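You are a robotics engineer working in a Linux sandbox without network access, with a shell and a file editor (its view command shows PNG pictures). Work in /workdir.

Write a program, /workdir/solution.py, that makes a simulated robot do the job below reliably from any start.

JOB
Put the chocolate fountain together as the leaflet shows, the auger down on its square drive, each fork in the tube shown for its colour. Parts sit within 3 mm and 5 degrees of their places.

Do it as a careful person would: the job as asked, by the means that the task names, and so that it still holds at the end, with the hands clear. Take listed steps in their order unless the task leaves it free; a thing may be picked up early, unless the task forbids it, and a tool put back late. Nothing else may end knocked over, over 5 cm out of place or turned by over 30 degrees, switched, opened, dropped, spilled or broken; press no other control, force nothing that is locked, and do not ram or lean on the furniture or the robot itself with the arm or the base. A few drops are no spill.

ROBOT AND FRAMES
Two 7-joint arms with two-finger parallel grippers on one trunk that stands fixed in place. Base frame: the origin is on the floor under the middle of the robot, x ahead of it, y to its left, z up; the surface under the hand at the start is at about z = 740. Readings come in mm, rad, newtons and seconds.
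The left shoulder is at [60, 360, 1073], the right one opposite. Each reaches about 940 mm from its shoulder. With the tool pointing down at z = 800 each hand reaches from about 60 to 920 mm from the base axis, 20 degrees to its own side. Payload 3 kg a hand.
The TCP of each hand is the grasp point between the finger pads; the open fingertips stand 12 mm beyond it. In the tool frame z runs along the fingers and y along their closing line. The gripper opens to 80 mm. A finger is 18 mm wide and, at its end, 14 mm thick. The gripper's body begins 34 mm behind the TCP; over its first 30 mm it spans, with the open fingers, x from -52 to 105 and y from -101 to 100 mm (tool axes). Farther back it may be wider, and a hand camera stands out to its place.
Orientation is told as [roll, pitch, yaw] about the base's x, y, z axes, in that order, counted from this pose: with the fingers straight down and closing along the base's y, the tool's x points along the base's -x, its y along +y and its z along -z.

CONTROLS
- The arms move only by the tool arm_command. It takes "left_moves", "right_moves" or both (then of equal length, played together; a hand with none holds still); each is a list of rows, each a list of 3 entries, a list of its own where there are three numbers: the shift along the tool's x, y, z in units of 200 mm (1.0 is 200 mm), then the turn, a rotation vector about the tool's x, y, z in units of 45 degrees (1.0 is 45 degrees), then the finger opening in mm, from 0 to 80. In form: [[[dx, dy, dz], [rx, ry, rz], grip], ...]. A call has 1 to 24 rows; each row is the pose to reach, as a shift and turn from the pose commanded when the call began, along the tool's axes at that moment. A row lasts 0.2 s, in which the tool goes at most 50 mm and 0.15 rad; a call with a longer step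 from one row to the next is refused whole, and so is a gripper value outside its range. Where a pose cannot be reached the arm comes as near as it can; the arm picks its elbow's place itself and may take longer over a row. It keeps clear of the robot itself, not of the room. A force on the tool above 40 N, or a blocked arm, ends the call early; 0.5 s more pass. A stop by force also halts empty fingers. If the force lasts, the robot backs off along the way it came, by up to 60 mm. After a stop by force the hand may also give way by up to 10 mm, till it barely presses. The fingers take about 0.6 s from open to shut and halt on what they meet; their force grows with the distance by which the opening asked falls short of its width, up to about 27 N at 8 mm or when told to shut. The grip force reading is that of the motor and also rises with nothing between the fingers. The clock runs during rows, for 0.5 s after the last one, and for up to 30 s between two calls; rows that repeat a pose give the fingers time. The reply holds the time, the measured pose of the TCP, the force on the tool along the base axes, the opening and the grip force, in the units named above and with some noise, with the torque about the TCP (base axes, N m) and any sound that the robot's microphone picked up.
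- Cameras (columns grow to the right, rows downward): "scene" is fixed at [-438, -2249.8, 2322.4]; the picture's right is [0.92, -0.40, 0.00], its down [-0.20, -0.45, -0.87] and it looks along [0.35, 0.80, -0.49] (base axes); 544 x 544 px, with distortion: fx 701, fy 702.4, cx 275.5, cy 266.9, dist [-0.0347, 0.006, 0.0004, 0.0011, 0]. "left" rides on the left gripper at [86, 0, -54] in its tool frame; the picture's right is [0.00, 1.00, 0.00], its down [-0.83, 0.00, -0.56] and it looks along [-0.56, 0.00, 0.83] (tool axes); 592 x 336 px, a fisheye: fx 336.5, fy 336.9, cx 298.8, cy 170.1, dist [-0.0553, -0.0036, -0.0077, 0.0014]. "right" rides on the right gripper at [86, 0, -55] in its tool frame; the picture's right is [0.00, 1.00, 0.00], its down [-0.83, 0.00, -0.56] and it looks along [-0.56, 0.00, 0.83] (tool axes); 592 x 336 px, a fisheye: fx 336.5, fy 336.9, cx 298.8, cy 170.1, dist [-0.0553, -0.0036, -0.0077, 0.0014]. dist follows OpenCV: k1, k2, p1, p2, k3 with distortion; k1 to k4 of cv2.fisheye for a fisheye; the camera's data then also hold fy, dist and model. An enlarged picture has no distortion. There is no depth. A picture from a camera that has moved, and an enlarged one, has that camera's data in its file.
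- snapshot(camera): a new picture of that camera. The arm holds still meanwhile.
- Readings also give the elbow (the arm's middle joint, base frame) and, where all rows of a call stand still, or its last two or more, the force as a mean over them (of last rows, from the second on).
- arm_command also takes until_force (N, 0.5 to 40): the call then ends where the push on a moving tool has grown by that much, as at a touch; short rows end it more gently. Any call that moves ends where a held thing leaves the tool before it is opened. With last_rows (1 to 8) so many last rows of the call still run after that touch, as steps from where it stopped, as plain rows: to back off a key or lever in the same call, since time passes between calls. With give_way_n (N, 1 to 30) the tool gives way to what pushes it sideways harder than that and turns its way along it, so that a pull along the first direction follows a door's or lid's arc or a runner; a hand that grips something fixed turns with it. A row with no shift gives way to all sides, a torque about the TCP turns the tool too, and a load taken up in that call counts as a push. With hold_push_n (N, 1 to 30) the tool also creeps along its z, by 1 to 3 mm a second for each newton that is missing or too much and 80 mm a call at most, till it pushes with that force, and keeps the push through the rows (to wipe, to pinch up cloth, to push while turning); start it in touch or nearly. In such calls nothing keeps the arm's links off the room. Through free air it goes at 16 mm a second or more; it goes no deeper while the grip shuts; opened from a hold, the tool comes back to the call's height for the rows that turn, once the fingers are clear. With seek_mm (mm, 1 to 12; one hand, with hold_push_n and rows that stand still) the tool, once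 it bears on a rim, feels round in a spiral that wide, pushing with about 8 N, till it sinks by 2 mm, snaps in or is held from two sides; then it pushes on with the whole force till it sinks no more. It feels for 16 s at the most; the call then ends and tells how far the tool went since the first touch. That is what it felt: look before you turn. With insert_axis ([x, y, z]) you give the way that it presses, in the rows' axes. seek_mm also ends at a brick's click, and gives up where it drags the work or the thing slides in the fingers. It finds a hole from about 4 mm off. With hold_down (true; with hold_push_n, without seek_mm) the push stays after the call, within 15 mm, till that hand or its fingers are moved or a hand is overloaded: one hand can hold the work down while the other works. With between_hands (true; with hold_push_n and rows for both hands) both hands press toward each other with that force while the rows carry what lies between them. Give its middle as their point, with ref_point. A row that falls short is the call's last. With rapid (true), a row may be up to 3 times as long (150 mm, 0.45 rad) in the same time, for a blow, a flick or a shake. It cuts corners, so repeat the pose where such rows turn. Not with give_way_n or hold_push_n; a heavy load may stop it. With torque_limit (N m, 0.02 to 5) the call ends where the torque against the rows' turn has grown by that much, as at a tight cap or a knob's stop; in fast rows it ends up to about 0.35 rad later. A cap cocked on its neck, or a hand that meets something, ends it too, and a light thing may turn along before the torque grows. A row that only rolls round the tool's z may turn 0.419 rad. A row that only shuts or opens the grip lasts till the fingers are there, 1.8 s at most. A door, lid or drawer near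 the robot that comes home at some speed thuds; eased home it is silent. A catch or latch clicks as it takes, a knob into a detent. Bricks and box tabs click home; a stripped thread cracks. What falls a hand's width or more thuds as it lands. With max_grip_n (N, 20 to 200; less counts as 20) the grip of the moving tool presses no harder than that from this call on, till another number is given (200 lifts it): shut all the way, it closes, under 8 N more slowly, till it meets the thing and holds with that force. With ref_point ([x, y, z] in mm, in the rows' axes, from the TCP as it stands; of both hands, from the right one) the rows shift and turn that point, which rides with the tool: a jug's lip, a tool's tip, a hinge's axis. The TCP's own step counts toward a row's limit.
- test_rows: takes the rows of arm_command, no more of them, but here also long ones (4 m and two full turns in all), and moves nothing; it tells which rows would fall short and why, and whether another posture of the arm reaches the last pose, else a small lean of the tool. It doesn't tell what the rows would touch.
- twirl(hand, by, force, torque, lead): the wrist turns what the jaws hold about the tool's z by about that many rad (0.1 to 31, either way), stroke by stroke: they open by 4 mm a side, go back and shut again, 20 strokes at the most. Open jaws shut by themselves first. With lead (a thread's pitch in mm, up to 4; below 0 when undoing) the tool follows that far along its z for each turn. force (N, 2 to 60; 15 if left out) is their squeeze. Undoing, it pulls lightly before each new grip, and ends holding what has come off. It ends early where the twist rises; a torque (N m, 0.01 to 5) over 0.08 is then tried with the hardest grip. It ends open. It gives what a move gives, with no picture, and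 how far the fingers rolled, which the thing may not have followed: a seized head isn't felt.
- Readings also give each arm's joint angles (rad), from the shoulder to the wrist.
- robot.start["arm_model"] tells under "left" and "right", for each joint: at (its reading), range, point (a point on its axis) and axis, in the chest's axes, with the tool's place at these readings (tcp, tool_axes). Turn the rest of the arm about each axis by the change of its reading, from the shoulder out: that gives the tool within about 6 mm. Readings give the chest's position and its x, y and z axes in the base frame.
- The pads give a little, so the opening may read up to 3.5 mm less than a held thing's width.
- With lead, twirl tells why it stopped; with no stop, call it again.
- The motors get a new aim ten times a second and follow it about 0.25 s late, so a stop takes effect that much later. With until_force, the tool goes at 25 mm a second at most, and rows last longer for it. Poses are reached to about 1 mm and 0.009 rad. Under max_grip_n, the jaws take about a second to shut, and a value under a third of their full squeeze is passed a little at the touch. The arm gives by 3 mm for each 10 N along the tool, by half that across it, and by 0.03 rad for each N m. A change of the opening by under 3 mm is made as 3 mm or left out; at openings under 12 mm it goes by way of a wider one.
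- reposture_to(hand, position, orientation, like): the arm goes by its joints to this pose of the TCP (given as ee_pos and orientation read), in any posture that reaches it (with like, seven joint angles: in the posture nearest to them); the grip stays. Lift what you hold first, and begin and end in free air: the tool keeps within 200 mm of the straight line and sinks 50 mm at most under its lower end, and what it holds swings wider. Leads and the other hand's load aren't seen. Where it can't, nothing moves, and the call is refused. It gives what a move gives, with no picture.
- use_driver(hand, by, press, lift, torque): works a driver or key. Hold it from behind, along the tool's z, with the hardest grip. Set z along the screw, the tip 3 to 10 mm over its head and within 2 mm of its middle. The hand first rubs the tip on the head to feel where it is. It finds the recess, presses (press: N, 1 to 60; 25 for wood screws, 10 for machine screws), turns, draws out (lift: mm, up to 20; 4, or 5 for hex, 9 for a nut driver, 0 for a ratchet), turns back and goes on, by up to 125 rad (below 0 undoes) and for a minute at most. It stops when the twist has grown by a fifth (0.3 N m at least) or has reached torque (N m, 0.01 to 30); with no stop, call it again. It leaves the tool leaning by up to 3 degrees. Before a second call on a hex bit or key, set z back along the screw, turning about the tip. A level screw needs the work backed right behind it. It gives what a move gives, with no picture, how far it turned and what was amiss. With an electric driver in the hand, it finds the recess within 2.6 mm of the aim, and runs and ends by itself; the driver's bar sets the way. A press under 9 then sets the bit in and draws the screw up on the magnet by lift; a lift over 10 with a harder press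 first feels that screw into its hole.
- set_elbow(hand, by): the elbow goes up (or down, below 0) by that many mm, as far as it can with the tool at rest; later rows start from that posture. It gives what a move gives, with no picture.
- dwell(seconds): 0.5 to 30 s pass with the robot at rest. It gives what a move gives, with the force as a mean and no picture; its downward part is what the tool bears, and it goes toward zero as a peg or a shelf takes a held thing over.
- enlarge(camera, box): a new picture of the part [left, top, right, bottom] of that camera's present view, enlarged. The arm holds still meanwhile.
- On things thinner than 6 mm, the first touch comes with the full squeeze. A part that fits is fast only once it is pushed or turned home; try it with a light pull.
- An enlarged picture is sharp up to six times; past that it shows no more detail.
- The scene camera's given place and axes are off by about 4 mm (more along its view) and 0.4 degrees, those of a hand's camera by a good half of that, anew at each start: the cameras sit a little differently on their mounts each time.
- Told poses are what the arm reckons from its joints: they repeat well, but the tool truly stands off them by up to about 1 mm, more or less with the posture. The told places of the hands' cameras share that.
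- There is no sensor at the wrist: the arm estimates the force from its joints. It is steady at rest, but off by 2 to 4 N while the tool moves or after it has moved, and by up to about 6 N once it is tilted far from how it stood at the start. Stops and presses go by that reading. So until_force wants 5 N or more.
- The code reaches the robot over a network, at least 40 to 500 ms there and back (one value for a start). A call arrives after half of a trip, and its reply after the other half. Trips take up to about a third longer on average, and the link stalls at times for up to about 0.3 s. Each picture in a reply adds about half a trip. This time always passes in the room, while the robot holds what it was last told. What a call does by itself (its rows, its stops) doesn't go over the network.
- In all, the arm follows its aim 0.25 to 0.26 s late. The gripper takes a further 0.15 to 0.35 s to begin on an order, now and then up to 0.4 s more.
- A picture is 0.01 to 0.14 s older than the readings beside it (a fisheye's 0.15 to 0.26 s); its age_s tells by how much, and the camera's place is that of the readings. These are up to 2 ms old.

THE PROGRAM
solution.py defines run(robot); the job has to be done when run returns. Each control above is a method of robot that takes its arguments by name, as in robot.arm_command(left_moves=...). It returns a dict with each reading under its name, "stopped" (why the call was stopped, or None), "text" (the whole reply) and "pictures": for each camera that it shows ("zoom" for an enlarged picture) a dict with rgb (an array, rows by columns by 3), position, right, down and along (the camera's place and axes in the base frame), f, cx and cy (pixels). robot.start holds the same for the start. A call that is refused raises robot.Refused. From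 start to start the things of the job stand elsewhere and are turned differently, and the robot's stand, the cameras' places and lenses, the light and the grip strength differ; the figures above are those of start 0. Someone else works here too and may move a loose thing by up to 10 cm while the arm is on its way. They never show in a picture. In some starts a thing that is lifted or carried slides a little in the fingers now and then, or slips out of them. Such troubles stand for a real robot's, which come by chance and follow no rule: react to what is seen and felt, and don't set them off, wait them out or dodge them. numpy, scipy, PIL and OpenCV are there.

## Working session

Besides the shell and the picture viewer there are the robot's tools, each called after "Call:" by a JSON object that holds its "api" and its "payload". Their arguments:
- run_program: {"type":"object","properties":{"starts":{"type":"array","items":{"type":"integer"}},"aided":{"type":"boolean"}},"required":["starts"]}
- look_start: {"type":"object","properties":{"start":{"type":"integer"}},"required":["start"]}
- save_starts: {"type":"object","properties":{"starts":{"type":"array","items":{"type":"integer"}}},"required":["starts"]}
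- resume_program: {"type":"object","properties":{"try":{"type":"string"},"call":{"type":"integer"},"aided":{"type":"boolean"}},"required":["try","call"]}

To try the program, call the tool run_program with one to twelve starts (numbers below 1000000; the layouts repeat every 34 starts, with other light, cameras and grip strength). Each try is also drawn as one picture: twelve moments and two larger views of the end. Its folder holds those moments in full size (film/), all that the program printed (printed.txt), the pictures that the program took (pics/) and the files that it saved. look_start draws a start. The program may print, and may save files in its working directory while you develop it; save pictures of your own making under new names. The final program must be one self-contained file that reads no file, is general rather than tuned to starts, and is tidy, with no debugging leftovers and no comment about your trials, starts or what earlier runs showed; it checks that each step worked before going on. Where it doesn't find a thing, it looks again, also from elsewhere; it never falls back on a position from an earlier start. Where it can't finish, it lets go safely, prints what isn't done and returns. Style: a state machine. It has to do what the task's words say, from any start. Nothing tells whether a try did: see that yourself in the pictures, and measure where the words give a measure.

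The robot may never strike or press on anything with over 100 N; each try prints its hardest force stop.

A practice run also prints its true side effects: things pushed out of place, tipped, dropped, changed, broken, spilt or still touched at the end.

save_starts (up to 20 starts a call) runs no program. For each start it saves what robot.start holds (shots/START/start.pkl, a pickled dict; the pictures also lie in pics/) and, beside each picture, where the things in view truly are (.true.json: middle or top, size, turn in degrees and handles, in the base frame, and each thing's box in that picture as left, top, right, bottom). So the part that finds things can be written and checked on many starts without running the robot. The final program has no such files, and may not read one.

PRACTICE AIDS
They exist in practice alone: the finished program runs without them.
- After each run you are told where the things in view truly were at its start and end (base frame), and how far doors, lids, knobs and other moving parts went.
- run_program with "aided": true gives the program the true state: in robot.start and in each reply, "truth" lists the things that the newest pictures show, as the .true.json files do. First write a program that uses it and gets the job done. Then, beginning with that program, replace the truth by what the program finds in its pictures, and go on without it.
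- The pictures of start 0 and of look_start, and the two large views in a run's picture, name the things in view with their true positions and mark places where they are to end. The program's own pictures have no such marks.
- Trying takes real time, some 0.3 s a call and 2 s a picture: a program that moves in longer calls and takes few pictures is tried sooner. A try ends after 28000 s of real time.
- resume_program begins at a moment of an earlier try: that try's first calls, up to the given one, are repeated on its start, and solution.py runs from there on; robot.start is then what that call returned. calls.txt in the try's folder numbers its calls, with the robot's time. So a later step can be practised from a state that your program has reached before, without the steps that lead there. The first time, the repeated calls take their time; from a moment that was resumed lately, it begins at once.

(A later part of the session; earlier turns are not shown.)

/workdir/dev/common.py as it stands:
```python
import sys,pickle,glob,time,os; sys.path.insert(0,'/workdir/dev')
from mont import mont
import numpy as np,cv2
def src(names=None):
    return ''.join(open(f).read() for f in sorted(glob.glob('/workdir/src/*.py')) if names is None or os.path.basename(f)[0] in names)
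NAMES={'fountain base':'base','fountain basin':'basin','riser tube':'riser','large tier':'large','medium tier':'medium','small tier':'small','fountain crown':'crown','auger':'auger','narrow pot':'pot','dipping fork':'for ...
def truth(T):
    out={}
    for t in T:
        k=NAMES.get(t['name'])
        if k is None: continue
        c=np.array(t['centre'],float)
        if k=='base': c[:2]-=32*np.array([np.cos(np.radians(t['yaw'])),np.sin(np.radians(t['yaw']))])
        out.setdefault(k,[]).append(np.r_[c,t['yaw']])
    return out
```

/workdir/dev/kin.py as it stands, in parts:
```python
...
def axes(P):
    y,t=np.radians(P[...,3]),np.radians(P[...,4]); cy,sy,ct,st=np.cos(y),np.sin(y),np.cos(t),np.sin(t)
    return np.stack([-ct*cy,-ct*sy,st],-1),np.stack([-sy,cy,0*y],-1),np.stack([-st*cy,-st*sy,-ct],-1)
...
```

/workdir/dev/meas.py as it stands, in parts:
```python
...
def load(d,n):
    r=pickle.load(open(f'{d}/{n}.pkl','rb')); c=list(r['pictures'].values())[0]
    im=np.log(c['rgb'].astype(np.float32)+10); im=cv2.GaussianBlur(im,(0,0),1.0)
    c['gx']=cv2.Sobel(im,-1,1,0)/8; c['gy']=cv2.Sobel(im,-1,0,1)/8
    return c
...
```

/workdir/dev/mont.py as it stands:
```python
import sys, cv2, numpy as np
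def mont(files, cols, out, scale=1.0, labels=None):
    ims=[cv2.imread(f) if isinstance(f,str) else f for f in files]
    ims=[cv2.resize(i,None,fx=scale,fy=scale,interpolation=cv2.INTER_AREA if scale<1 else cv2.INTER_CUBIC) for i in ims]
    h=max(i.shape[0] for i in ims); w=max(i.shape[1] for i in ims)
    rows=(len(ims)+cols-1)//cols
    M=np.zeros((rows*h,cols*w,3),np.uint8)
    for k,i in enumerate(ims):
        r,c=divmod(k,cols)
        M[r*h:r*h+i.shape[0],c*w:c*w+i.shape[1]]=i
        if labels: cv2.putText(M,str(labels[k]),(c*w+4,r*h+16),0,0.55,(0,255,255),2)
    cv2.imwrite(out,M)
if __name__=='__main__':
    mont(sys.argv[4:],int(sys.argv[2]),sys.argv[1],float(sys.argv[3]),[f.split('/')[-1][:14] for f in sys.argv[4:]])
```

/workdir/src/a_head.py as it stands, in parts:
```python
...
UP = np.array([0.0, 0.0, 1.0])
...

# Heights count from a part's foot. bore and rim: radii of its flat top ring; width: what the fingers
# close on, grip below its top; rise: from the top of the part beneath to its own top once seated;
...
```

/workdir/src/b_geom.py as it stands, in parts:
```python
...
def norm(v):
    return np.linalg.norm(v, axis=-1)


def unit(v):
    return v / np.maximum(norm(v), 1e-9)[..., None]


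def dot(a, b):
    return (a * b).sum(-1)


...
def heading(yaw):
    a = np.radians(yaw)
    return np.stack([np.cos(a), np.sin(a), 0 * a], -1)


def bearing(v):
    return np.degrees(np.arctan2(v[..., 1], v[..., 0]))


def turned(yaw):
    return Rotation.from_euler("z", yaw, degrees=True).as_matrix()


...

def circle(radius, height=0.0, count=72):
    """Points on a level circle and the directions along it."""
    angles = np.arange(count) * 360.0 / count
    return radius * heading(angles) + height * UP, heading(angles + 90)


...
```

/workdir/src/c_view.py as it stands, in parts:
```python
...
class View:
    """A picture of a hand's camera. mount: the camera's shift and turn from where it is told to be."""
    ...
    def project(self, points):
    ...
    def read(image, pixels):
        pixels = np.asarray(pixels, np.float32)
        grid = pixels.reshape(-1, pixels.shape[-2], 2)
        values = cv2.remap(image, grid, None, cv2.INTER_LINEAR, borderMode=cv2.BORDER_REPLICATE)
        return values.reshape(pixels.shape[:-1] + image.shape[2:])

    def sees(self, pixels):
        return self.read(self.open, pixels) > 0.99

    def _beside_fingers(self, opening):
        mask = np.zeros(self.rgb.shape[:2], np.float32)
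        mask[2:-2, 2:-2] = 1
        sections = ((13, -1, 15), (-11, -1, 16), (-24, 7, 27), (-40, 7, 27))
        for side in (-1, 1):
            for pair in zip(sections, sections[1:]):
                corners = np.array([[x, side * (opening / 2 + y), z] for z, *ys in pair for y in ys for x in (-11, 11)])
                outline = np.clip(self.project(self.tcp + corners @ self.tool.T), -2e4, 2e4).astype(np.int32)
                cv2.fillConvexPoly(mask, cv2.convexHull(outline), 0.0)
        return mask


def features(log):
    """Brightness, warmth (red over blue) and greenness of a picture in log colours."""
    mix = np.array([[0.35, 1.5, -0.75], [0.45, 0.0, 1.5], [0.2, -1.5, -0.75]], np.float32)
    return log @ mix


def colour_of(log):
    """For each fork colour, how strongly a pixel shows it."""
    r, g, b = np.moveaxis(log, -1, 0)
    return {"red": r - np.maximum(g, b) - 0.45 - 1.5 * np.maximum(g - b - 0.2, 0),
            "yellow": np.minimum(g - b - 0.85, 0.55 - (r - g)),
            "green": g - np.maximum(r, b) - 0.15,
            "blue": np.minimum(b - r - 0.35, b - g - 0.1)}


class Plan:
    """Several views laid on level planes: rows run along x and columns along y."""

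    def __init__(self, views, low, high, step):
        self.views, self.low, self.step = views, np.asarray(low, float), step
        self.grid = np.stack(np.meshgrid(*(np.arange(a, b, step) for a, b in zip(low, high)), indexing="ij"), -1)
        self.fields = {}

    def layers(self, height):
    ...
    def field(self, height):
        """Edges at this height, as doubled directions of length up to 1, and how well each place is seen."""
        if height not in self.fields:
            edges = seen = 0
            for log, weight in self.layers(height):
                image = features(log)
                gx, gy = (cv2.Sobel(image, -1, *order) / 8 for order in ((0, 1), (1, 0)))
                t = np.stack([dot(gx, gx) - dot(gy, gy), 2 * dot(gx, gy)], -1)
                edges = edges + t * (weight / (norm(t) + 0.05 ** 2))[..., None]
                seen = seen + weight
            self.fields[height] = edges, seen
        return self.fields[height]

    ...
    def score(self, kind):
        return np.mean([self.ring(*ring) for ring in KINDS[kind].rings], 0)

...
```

View /workdir/v/a.png

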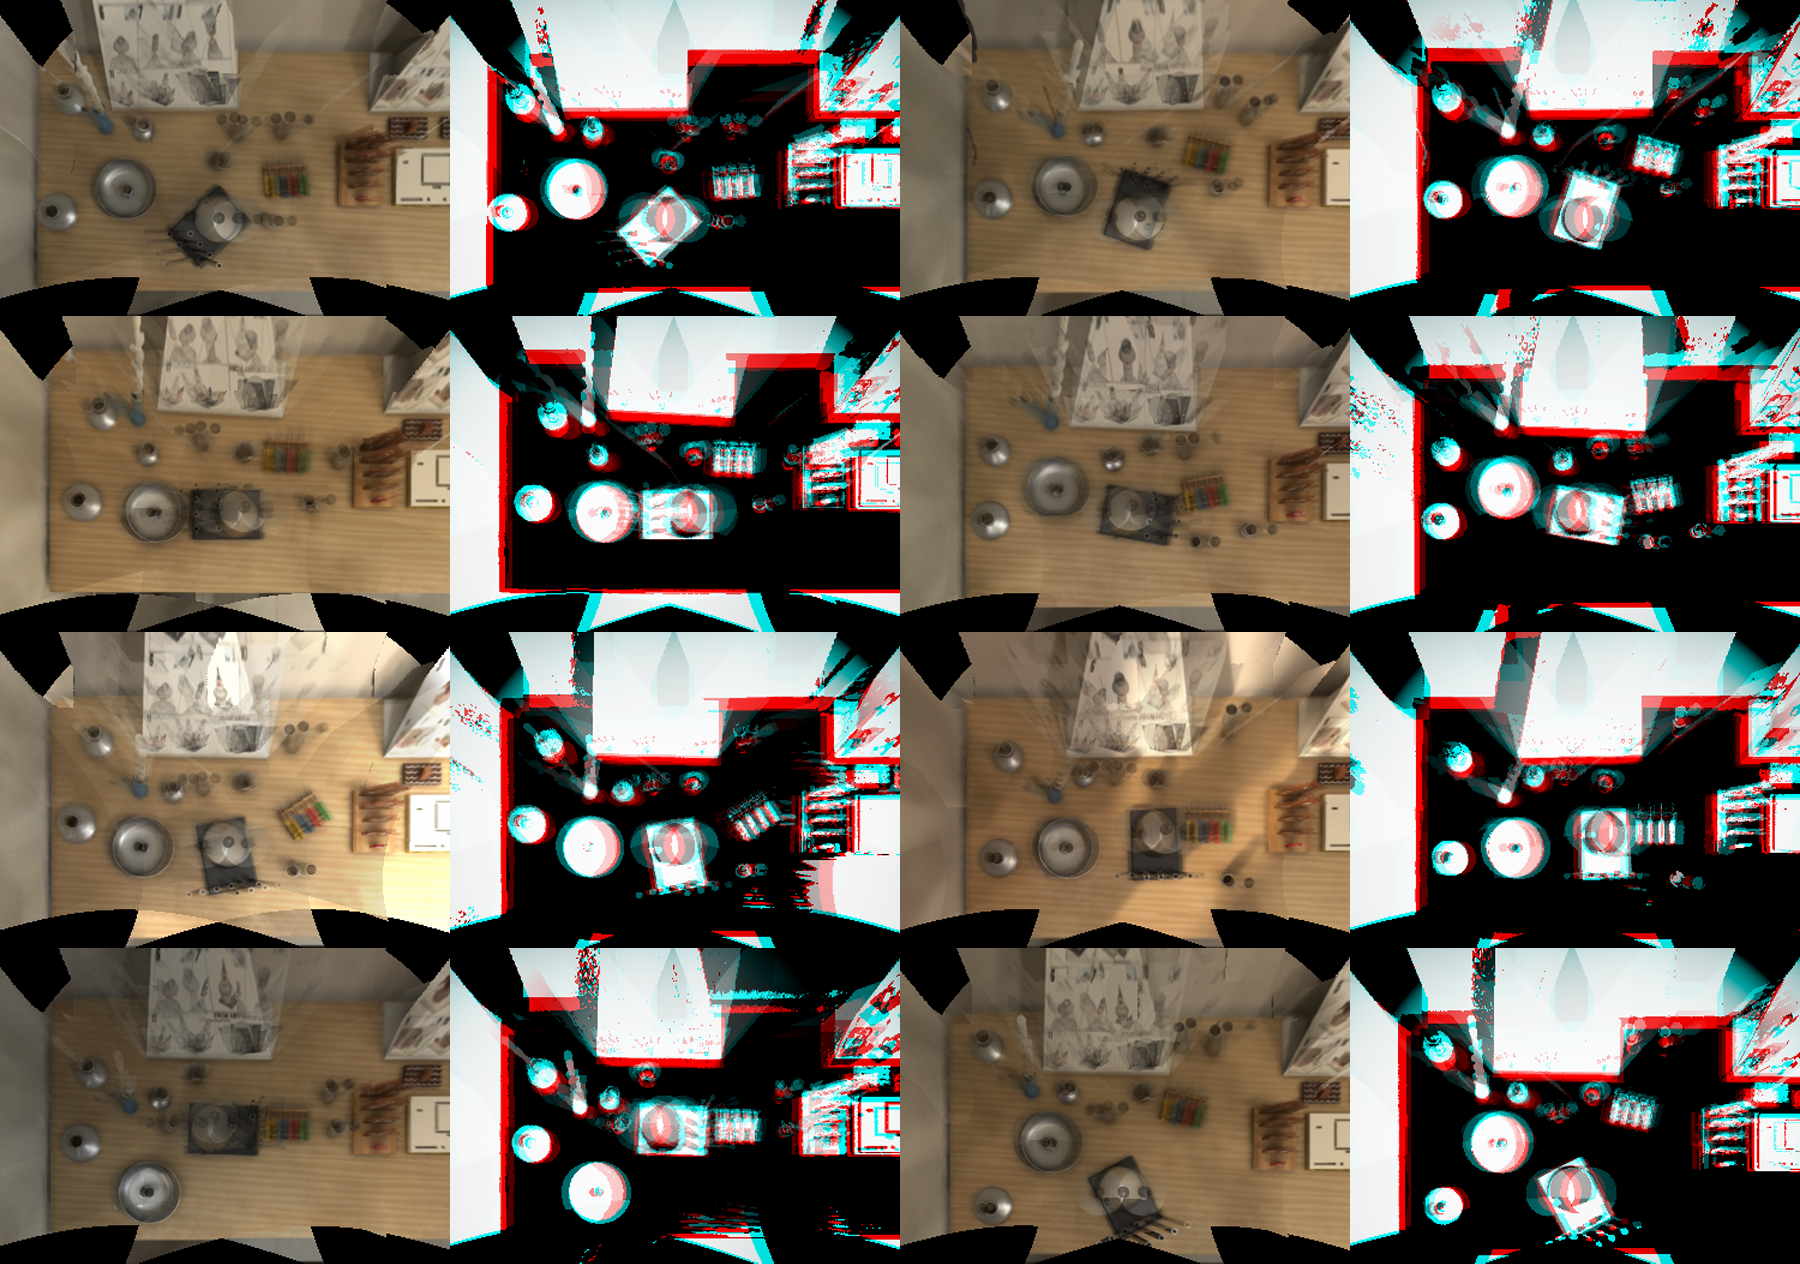

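```bash
cd /workdir; cat > dev/t5.py <<'E'
from common import *
exec(src('abc'))
ims=[]
for f in sorted(glob.glob('runs/00[89]*/survey.pkl'))[:8]:
    o,T=pickle.load(open(f,'rb')); T=truth(T)
    h,k,c,p=o[-1]; v=View(c,p[0],p[1],80,np.zeros(6))
    L=T['leaflet'][0]; a=heading(L[3]+90); r=heading(L[3]); foot=np.r_[L[:2],740]-96*a; up=a*np.sin(np.radians(27))+UP*np.cos(np.radians(27))
    u,w=np.meshgrid(np.arange(60,230,0.4),np.arange(115,-5,-0.4))
    im=v.read(v.rgb,v.project(foot+u[...,None]*r+w[...,None]*up))
    ims.append(np.ascontiguousarray(im[...,::-1])); print(f[5:16],L)
    for vv in o[3:5]:
        vv=View(vv[2],*vv[3],80,np.zeros(6))
    vv=View(o[3][2],*o[3][3],80,np.zeros(6))
    for fk in sorted(T.get('fork',[]),key=lambda q:-q[1]):
        px=vv.project(np.array([fk[:3]-heading(fk[3]+90)*d for d in (25,35,45)])); l=vv.read(vv.log,px).mean(0); print('   ',(np.exp(l)-8).round(),features(l).round(2),end='')
    print()
mont(ims,4,'v/a.png',1.0)
E
python dev/t5.py
```

```text
Traceback (most recent call last):
  File "/workdir/dev/t5.py", line 7, in <module>
    L=T['leaflet'][0]; a=heading(L[3]+90); r=heading(L[3]); foot=np.r_[L[:2],740]-96*a; up=a*np.sin(np.radians(27))+UP*np.cos(np.radians(27))
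      ~^^^^^^^^^^^
KeyError: 'leaflet'
```

View /workdir/v/a.png

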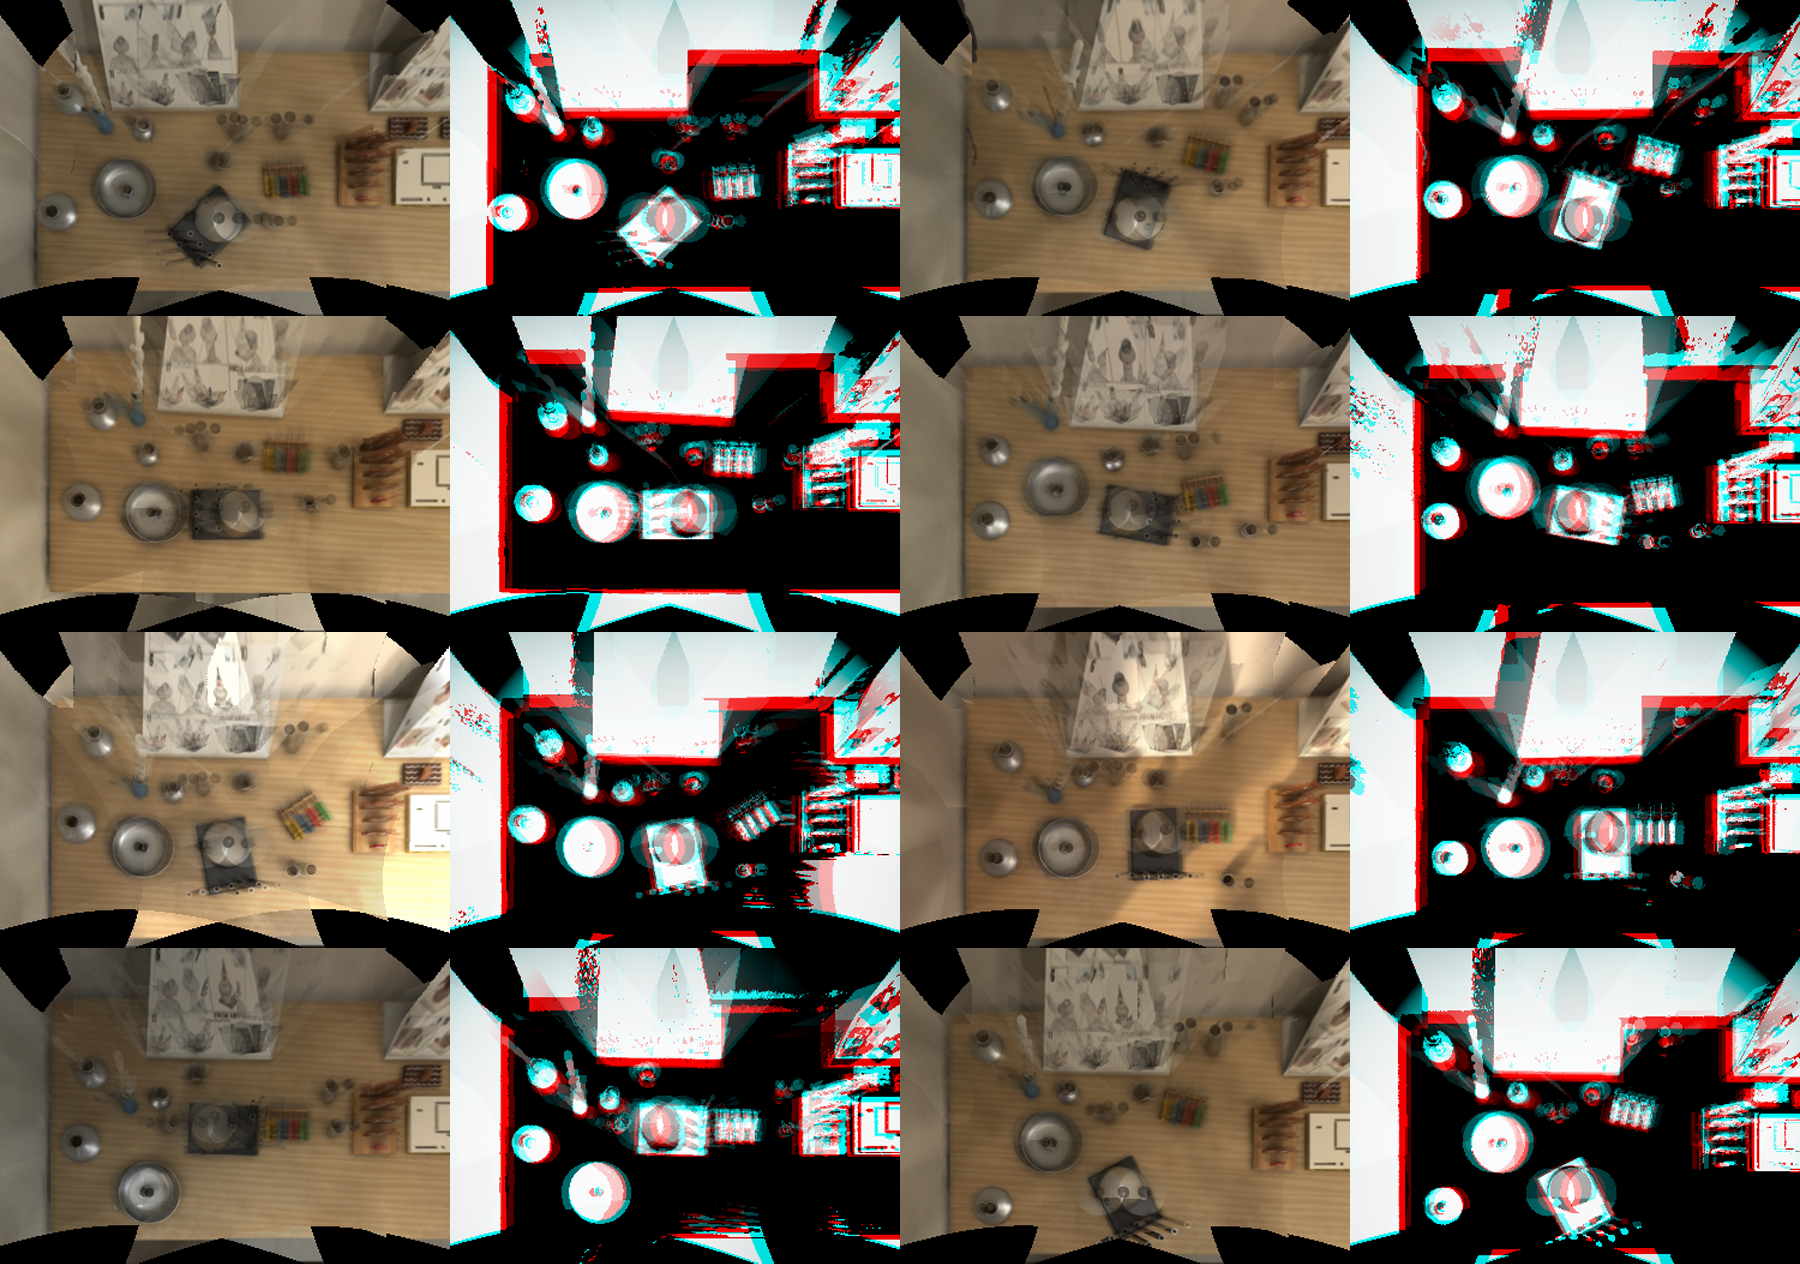

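```bash
cd /workdir; sed -i "s/    h,k,c,p=o\[-1\]/    if 'leaflet' not in T: continue\n    h,k,c,p=o[-1]/" dev/t5.py; python dev/t5.py
```

```text
009_start15 [979.   1. 873. -89.]
    [160. 114.  25.] [4.66 2.42 0.74]    [41. 62. 92.] [ 4.2  -1.07  0.01]    [133.  39.  30.] [ 4.19  1.96 -0.66]    [49. 90. 44.] [4.27 0.16 0.88]
009_start19 [1018.   60.  873.  -93.]
    [162. 120.  24.] [4.68 2.49 0.81]    [ 44.  70. 103.] [ 4.29 -1.13  0.04]    [146.  41.  31.] [ 4.25  2.05 -0.69]    [46. 88. 41.] [4.23 0.16 0.93]
009_start2/ [967.  18. 873. -92.]
    [137.  97.  20.] [4.51 2.45 0.75]    [34. 56. 85.] [ 4.09 -1.18  0.01]    [120.  32.  25.] [ 4.06  2.02 -0.72]    [43. 81. 39.] [4.17 0.12 0.89]
009_start22 [927. 112. 873. -91.]
    [255. 207.  55.] [5.19 2.14 0.77]    [ 80. 125. 191.] [ 4.82 -1.23  0.  ]    [245.  78.  66.] [ 4.8   1.84 -0.7 ]    [ 92. 173.  92.] [4.87 0.   0.89]
009_start25 [926.  32. 873. -89.]
    [161. 117.  33.] [4.71 2.1  0.6 ]    [ 52.  74. 105.] [ 4.36 -0.96 -0.01]    [186.  55.  43.] [ 4.49  2.   -0.69]    [ 82. 147.  74.] [4.73 0.13 0.88]
009_start30 [976.  99. 873. -91.]
    [134.  98.  23.] [4.52 2.3  0.72]    [32. 54. 84.] [ 4.05 -1.24  0.03]    [118.  33.  26.] [ 4.07  1.95 -0.7 ]    [46. 89. 45.] [4.25 0.04 0.9 ]
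009_start7/ [927. 109. 873. -91.]
    [105.  78.  28.] [4.37 1.73 0.45]    [35. 54. 79.] [ 4.07 -1.05  0.02]    [115.  34.  26.] [ 4.07  1.94 -0.65]    [44. 80. 40.] [4.17 0.14 0.86]
```

View /workdir/v/a.png

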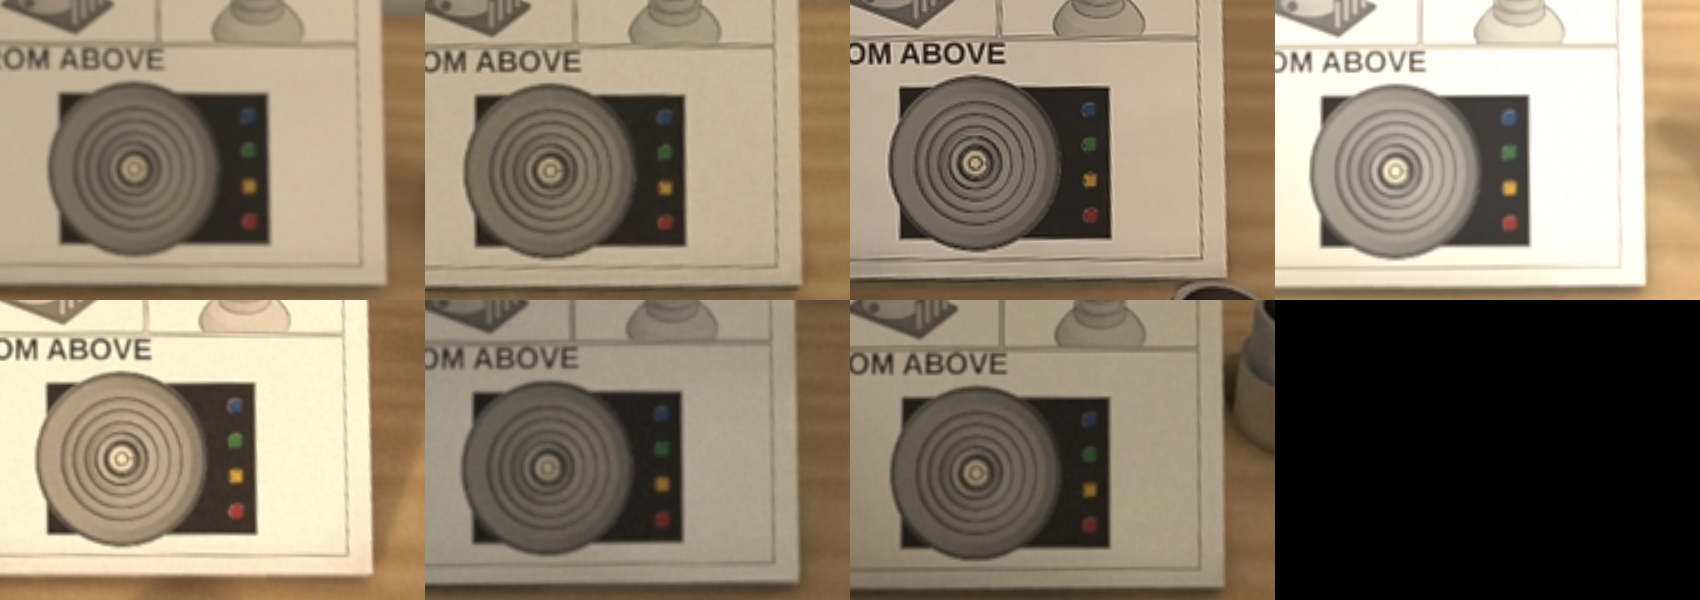

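```bash
cd /workdir; python - <<'E'
s=open('src/a_head.py').read()
i=s.index('# Heights count')
s=s[:i]+'''# Heights count from a part's foot. width: what the fingers close on, grip below its top; body: (radius,
# from, to) of the cylinders that enclose it; rings, arcs and walls: the edges that show all round, those
# that show on the near side and the outlines; marks: the rings that tell it from afar.
Kind = namedtuple("Kind", "height width grip body rings arcs walls marks")


def tier(height, skirt):
    return Kind(height, 45.0, -1.0, ((skirt, 0, 12), (0.8 * skirt, 12, 22), (23, 22, height)),
                ((19.15, height), (22.55, height)), ((skirt, 0), (22.55, height - 12)), (), ((19.2, height), (skirt, 0)))


KINDS = {
    "base": Kind(100.0, 0.0, 0.0, ((76, 0, 40), (72, 40, 85), (15, 85, 115)), ((65, 85),), ((15, 85),), ((15, 85, 98),),
                 ((15, 97), (65, 85))),
    "basin": Kind(30.0, 36.4, 1.0, ((75, 0, 15), (95, 15, 40)), ((15, 30), (17.2, 30), (92.2, 40), (94.4, 40)), (), (),
                  ((93.2, 40), (93.2, 40), (15, 30))),
    "riser": Kind(69.0, 36.4, 10.0, ((23, 0, 40), (19, 40, 69)), ((15, 69), (17.2, 69)), ((22.5, 40), (18.2, 40), (22.5, 0)),
                  ((18.2, 44, 66), (22.5, 2, 38)), ((15, 69), (15, 69), (22.5, 40))),
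    "large": tier(36.0, 66.0),
    "medium": tier(34.0, 53.0),
    "small": tier(33.0, 40.0),
    "crown": Kind(33.0, 58.0, 2.0, ((23, 0, 20), (29, 20, 33)), ((27.35, 33), (29.05, 33)), ((22.5, 0),), (), ((28.3, 33),)),
    "auger": Kind(205.0, 14.0, 5.0, ((14, 0, 170), (7, 170, 205)), ((6.4, 204.3),), ((6.8, 178),),
                  ((7, 179, 203), (5.25, 164, 175)), ()),
    "pot": Kind(75.0, 0.0, 0.0, ((26, 0, 15), (19, 15, 75)), (), ((16, 75), (18.6, 75), (26, 1)), ((18.6, 20, 73),),
                ((17, 75), (26, 2))),
}
TIERS = ("large", "medium", "small")

# The leaflet's steps: each part, and how high over the table its top stands once it is seated.
STEPS = (("basin", 115.0), ("riser", 170.0), ("large", 157.0), ("riser", 226.0), ("medium", 213.0),
         ("riser", 282.0), ("small", 269.0), ("auger", 304.0), ("crown", 302.0))

TUBE_PLACES = np.array([[123.0, y, 94.0] for y in (55.5, 18.5, -18.5, -55.5)])
TUBE_BORE, TUBE_RIM = 5.5, 8.0
HANDLE = np.array([6.5, 6.5, 35.0])
FORK_TIP = 109.0
LEAFLET_WIDTH, LEAFLET_DEPTH, LEAFLET_LEAN = 420.0, 193.0, 27.0

# Warmth and greenness (see features) of the handles, and of wood, dark wood and steel.
COLOURS = {"red": (1.95, -0.68), "yellow": (2.15, 0.68), "green": (0.1, 0.88), "blue": (-1.1, 0.0)}
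NEUTRALS = ((0.8, 0.1), (1.4, 0.08), (0.15, 0.05))
'''
open('src/a_head.py','w').write(s)
s=open('src/b_geom.py').read()
s=s[:s.index('def circle')]+'''def frame_about(up, ahead):
    """Axes as columns, with z along up and x as near to ahead as can be."""
    side = unit(np.cross(up, ahead))
    return np.stack([np.cross(side, up), side, up], -1)


def lean_of(up):
    return np.degrees(np.arccos(np.clip(up[2], -1, 1)))


# -------------------------------------------------------------------------------- wire models

# A wire is a pair of arrays: points on a thing's edges, and the directions along them. The outline of
# a round or rounded thing depends on the eye, which is given in the thing's own axes.

def circle(radius, height=0.0, count=48):
    angles = np.arange(count) * 360.0 / count
    return radius * heading(angles) + height * UP, heading(angles + 90)


def segment(a, b, count):
    return np.linspace(a, b, count), np.tile(unit(b - a), (count, 1))


def joined(wires):
    return tuple(np.concatenate(part) for part in zip(*wires))


def rod(a, b, radius, eye, count=8):
    along = unit(b - a)
    toward = eye - a - along * dot(eye - a, along)
    near = min(radius / norm(toward), 0.9)
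    sides = [radius * (near * unit(toward) + way * np.sqrt(1 - near ** 2) * np.cross(along, unit(toward))) for way in (-1, 1)]
    return joined(segment(a + side, b + side, count) for side in sides)


def part_wire(kind, eye):
    """An upright part, counted from the middle of its top."""
    shape = KINDS[kind]
    wires = [circle(radius, height - shape.height) for radius, height in shape.rings]
    for radius, height in shape.arcs:
        points, along = circle(radius, height - shape.height)
        near = dot(unit(points[:, :2]), unit(eye[:2])) > 0.25
        wires.append((points[near], along[near]))
    wires += [rod((low - shape.height) * UP, (high - shape.height) * UP, radius, eye) for radius, low, high in shape.walls]
    return joined(wires)


def tube_wire():
    return joined([circle(TUBE_BORE), circle(TUBE_RIM)])


def fork_wire(eye):
    """A fork with its tines down and spread along y, counted from the middle of its handle."""
    rounding = 2.2
    corners = (HANDLE - rounding) * np.array(list(itertools.product((-1, 1), repeat=3)))
    seen = (corners - eye) @ frame_about(unit(-eye), np.array([0.3, 1.0, 0.2]))
    outline = corners[cv2.convexHull((seen[:, :2] / seen[:, 2:]).astype(np.float32), returnPoints=False)[:, 0]]
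    wires = [rod(-48 * UP, -86 * UP, 2.0, eye, 16)]
    for a, b in zip(outline, np.roll(outline, 1, 0)):
        out = unit(np.cross(b - a, a - eye))
        out *= rounding * np.sign(dot(out, a))
        wires.append(segment(a + out, b + out, 24 if norm(b - a) > 20 else 8))
    wires += [rod(np.array([0, 2.9 * way, -93.0]), np.array([0, 2.7 * way, -106.0]), 0.65, eye, 3) for way in (-1, 1)]
    return joined(wires)
'''
open('src/b_geom.py','w').write(s)

s=open('src/c_view.py').read()
i=s.index('def colour_of'); j=s.index('class Plan')
s=s[:i]+'''def tint(log, colour):
    """From -1 to 1: how much nearer a pixel is to this handle colour than to any other colour."""
    hue = features(log)[..., 1:]
    gaps = {name: norm((hue - np.float32(value)) * np.float32([1, 2])) for name, value in [*COLOURS.items(), *enumerate(NEUTRALS)]}
    own = gaps.pop(colour)
    other = np.min(list(gaps.values()), 0)
    return (other - own) / (other + own)


def doubled_edges(image):
    """For each pixel its squared gradient, as a vector at twice its angle."""
    gx, gy = (cv2.Sobel(image, -1, *order) / 8 for order in ((1, 0), (0, 1)))
    return np.stack([dot(gx, gx) - dot(gy, gy), 2 * dot(gx, gy)], -1)


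Fit = namedtuple("Fit", "origin axes score")


def fit(view, wire, origin, axes, shifts, turns=()):
    """Lays a wire on the edges of a view. It may go by each of the shifts and turns (base axes), either way."""
    moves = np.array([np.r_[shift, 0, 0, 0] for shift in shifts] + [np.r_[0, 0, 0, np.radians(turn)] for turn in turns])
    points, along = (part @ axes.T for part in wire)
    scale, chance = view.scale(origin + points.mean(0)), np.random.default_rng(0)

    def placed(amounts, at=points):
        change = np.atleast_2d(amounts) @ moves
        return view.project(origin + change[:, None, :3] + at @ Rotation.from_rotvec(change[:, 3:]).as_matrix().transpose(0, 2, 1))

    def linear(amounts):
        pixels = placed(amounts)[0]
        normal = unit(placed(amounts, points + 0.1 * along)[0] - pixels)[:, ::-1] * [1, -1]
        rates = dot(placed(amounts + 0.01 * np.eye(len(moves))) - pixels, normal).T * 100 / scale
        return pixels, normal, np.stack([normal[:, 0] ** 2 - normal[:, 1] ** 2, 2 * normal[:, 0] * normal[:, 1]], -1), rates

    kept = np.zeros((1, len(moves)))
    for blur, count, spread in ((0.7, 1500 * len(moves), None), (0.45, 2000, 0.8), (0.25, 1000, 0.35)):
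        _, _, doubled, rates = linear(kept[0])
        if spread is None:
            trials = chance.uniform(-1, 1, (count, len(moves)))
        else:
            shape = np.linalg.inv(rates.T @ rates / len(rates) / spread ** 2 + 9 * np.eye(len(moves)))
            trials = kept[np.arange(count) % len(kept)] + chance.multivariate_normal(0 * kept[0], shape, count)
        trials = np.clip(np.r_[kept, trials], -1, 1)
        scores = dot(view.read(view.edges(blur * scale), placed(trials)), doubled).mean(1)
        kept = trials[np.argsort(0.01 * dot(trials, trials) - scores)[:count // 100]]

    amounts, edges = kept[0], view.edges(0.15 * scale)
    for window in (0.6, 0.5, 0.4, 0.4):
        pixels, normal, doubled, rates = linear(amounts)
        offsets = np.linspace(-window, window, 25)
        strength = dot(view.read(edges, pixels[:, None] + scale * offsets[:, None] * normal[:, None]), doubled[:, None])
        off = offsets[strength.argmax(1)]
        weight = np.maximum(strength.max(1), 0) ** 2 * (np.abs(off) < window) / (1 + (off / 0.25) ** 2)
        weight *= 600 / (weight.sum() + 1)
        amounts = amounts + np.linalg.solve(rates.T * weight @ rates + 4 * np.eye(len(moves)), rates.T @ (weight * off) - 4 * amounts)
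    seen = view.sees(pixels[None])[0]
    score = strength[:, 6:-6].max(1).sum() / max(seen.sum(), 0.4 * len(seen))
    change = amounts @ moves
    return Fit(origin + change[:3], Rotation.from_rotvec(change[3:]).as_matrix() @ axes, float(score))


'''+s[j:]
s=s.replace('''                image = features(log)
                gx, gy = (cv2.Sobel(image, -1, *order) / 8 for order in ((0, 1), (1, 0)))
                t = np.stack([dot(gx, gx) - dot(gy, gy), 2 * dot(gx, gy)], -1)
''','''                t = doubled_edges(features(log)) * np.float32([-1, 1])
''').replace("KINDS[kind].rings]","KINDS[kind].marks]")
s=s.replace('''    def _beside_fingers''','''    def edges(self, blur):
        """Edges as doubled directions; their length nears 1 as the contrast grows."""
        blur = max(blur, 0.8)
        t = doubled_edges(cv2.GaussianBlur(features(self.log), (0, 0), blur))
        contrast = np.sqrt(norm(t)) * 2.5 * np.hypot(blur, 1.2)
        return (unit(t) * (self.open * contrast / (contrast + 0.15))[..., None]).astype(np.float32)

    def _beside_fingers''')
open('src/c_view.py','w').write(s)
E
cat >> dev/common.py <<'E'
def overlay(view,wire,origin,axes,flip=True,im=None,col=(0,0,255)):
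    im=np.ascontiguousarray(view.rgb[...,::-1]).copy() if im is None else im
    for p in view.project(origin+wire[0]@axes.T):
        if np.abs(p).max()<5000: cv2.circle(im,(int(p[0]*8),int(p[1]*8)),9,col,-1,cv2.LINE_AA,3)
    return np.ascontiguousarray(im[::-1,::-1]) if flip else im
def load_view(View,f,opening=80):
    r=pickle.load(open(f,'rb')); c=list(r['pictures'].values())[0]
    A=np.array([c[k] for k in('right','down','along')]).T
    M=np.array([[0,1,0],[-0.827,0,-0.5623],[-0.5623,0,0.827]]).T
    R=A@M.T; tcp=np.array(c['position'])-R@[86,0,-54.5]
    return View(c,tcp,R,opening,np.zeros(6))
E
cat > dev/t6.py <<'E'
from common import *
exec(src('abc'))
I=np.eye(3); ims=[]
for n,k,p in [('basin1','basin',(543,193)),('riser1','riser',(510,-300)),('small1','small',(793,207)),('crown1','crown',(723,114)),('auger1','auger',(718,300)),('augtop0','auger',(718,300)),('augbot0','pot',(718,300)),('base1','base',(663.7,-41.5))]:
    v=load_view(View,f'runs/005_start0/{n}.pkl'); o=np.r_[p,740+KINDS[k].height+(8 if k=='auger' else 0)]
    t=time.time(); w=part_wire(k,v.place-o); f=fit(v,w,o,I,I*[12,12,3]); print(n,(f.origin-o).round(2),round(f.score,2),round(time.time()-t,2))
    ims.append(overlay(v,w,f.origin,f.axes))
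for n in('forks1','forks2'):
    v=load_view(View,f'runs/005_start0/{n}.pkl'); o=np.array([667,-263,760.4])-37*heading(11); A=frame_about(-heading(11),UP)
    w=fork_wire((v.place-o)@A); f=fit(v,w,o,A,I*[8,8,3],[UP*8]); print(n,(f.origin-o).round(2),bearing(-f.axes[:,2]),round(f.score,2)); ims.append(overlay(v,w,f.origin,f.axes))
v=load_view(View,'runs/015_start0/g2z.pkl',13); o=np.array([449,-51,1115.]); A=turned(90)
w=fork_wire((v.place-o)@A); f=fit(v,w,o,A,I*[4,4,8],[I[0]*4,I[1]*4]); print((f.origin-o).round(2),f.axes[:,2],round(f.score,2)); ims.append(overlay(v,w,f.origin,f.axes))
v=load_view(View,'runs/015_start0/g3z.pkl',13); o=np.array([539.4,-42.9,834.]); w=tube_wire(); f=fit(v,w,o,I,I*[5,5,2]); print((f.origin-o).round(2),round(f.score,2)); ims.append(overlay(v,w,f.origin,f.axes))
mont(ims,4,'v/a.png',0.8)
E
python dev/t6.py
```

```text
basin1 [0.68 1.38 0.62] 0.74 0.36
riser1 [ 3.03  0.91 -1.45] 0.66 0.28
small1 [ 0.87  1.   -0.28] 0.79 0.24
crown1 [0.15 1.34 0.74] 0.62 0.24
auger1 [-0.05  1.73  1.48] 0.41 0.24
augtop0 [ 7.61  1.69 -1.39] 0.51 0.24
augbot0 [-2.07  1.69  2.17] 0.73 0.2
base1 [ 8.17 -0.81 -3.76] 0.71 0.21
forks1 [ 7.53 -0.15 -6.33] 11.140387142461455 0.77
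forks2 [ 2.53 -7.94 -5.01] 12.046814685862708 0.8
[ 0.2  -2.46 -1.6 ] [-3.29752267e-04  1.50314426e-02  9.99886967e-01] 0.76
[-1.99  0.39  0.3 ] 0.84
```

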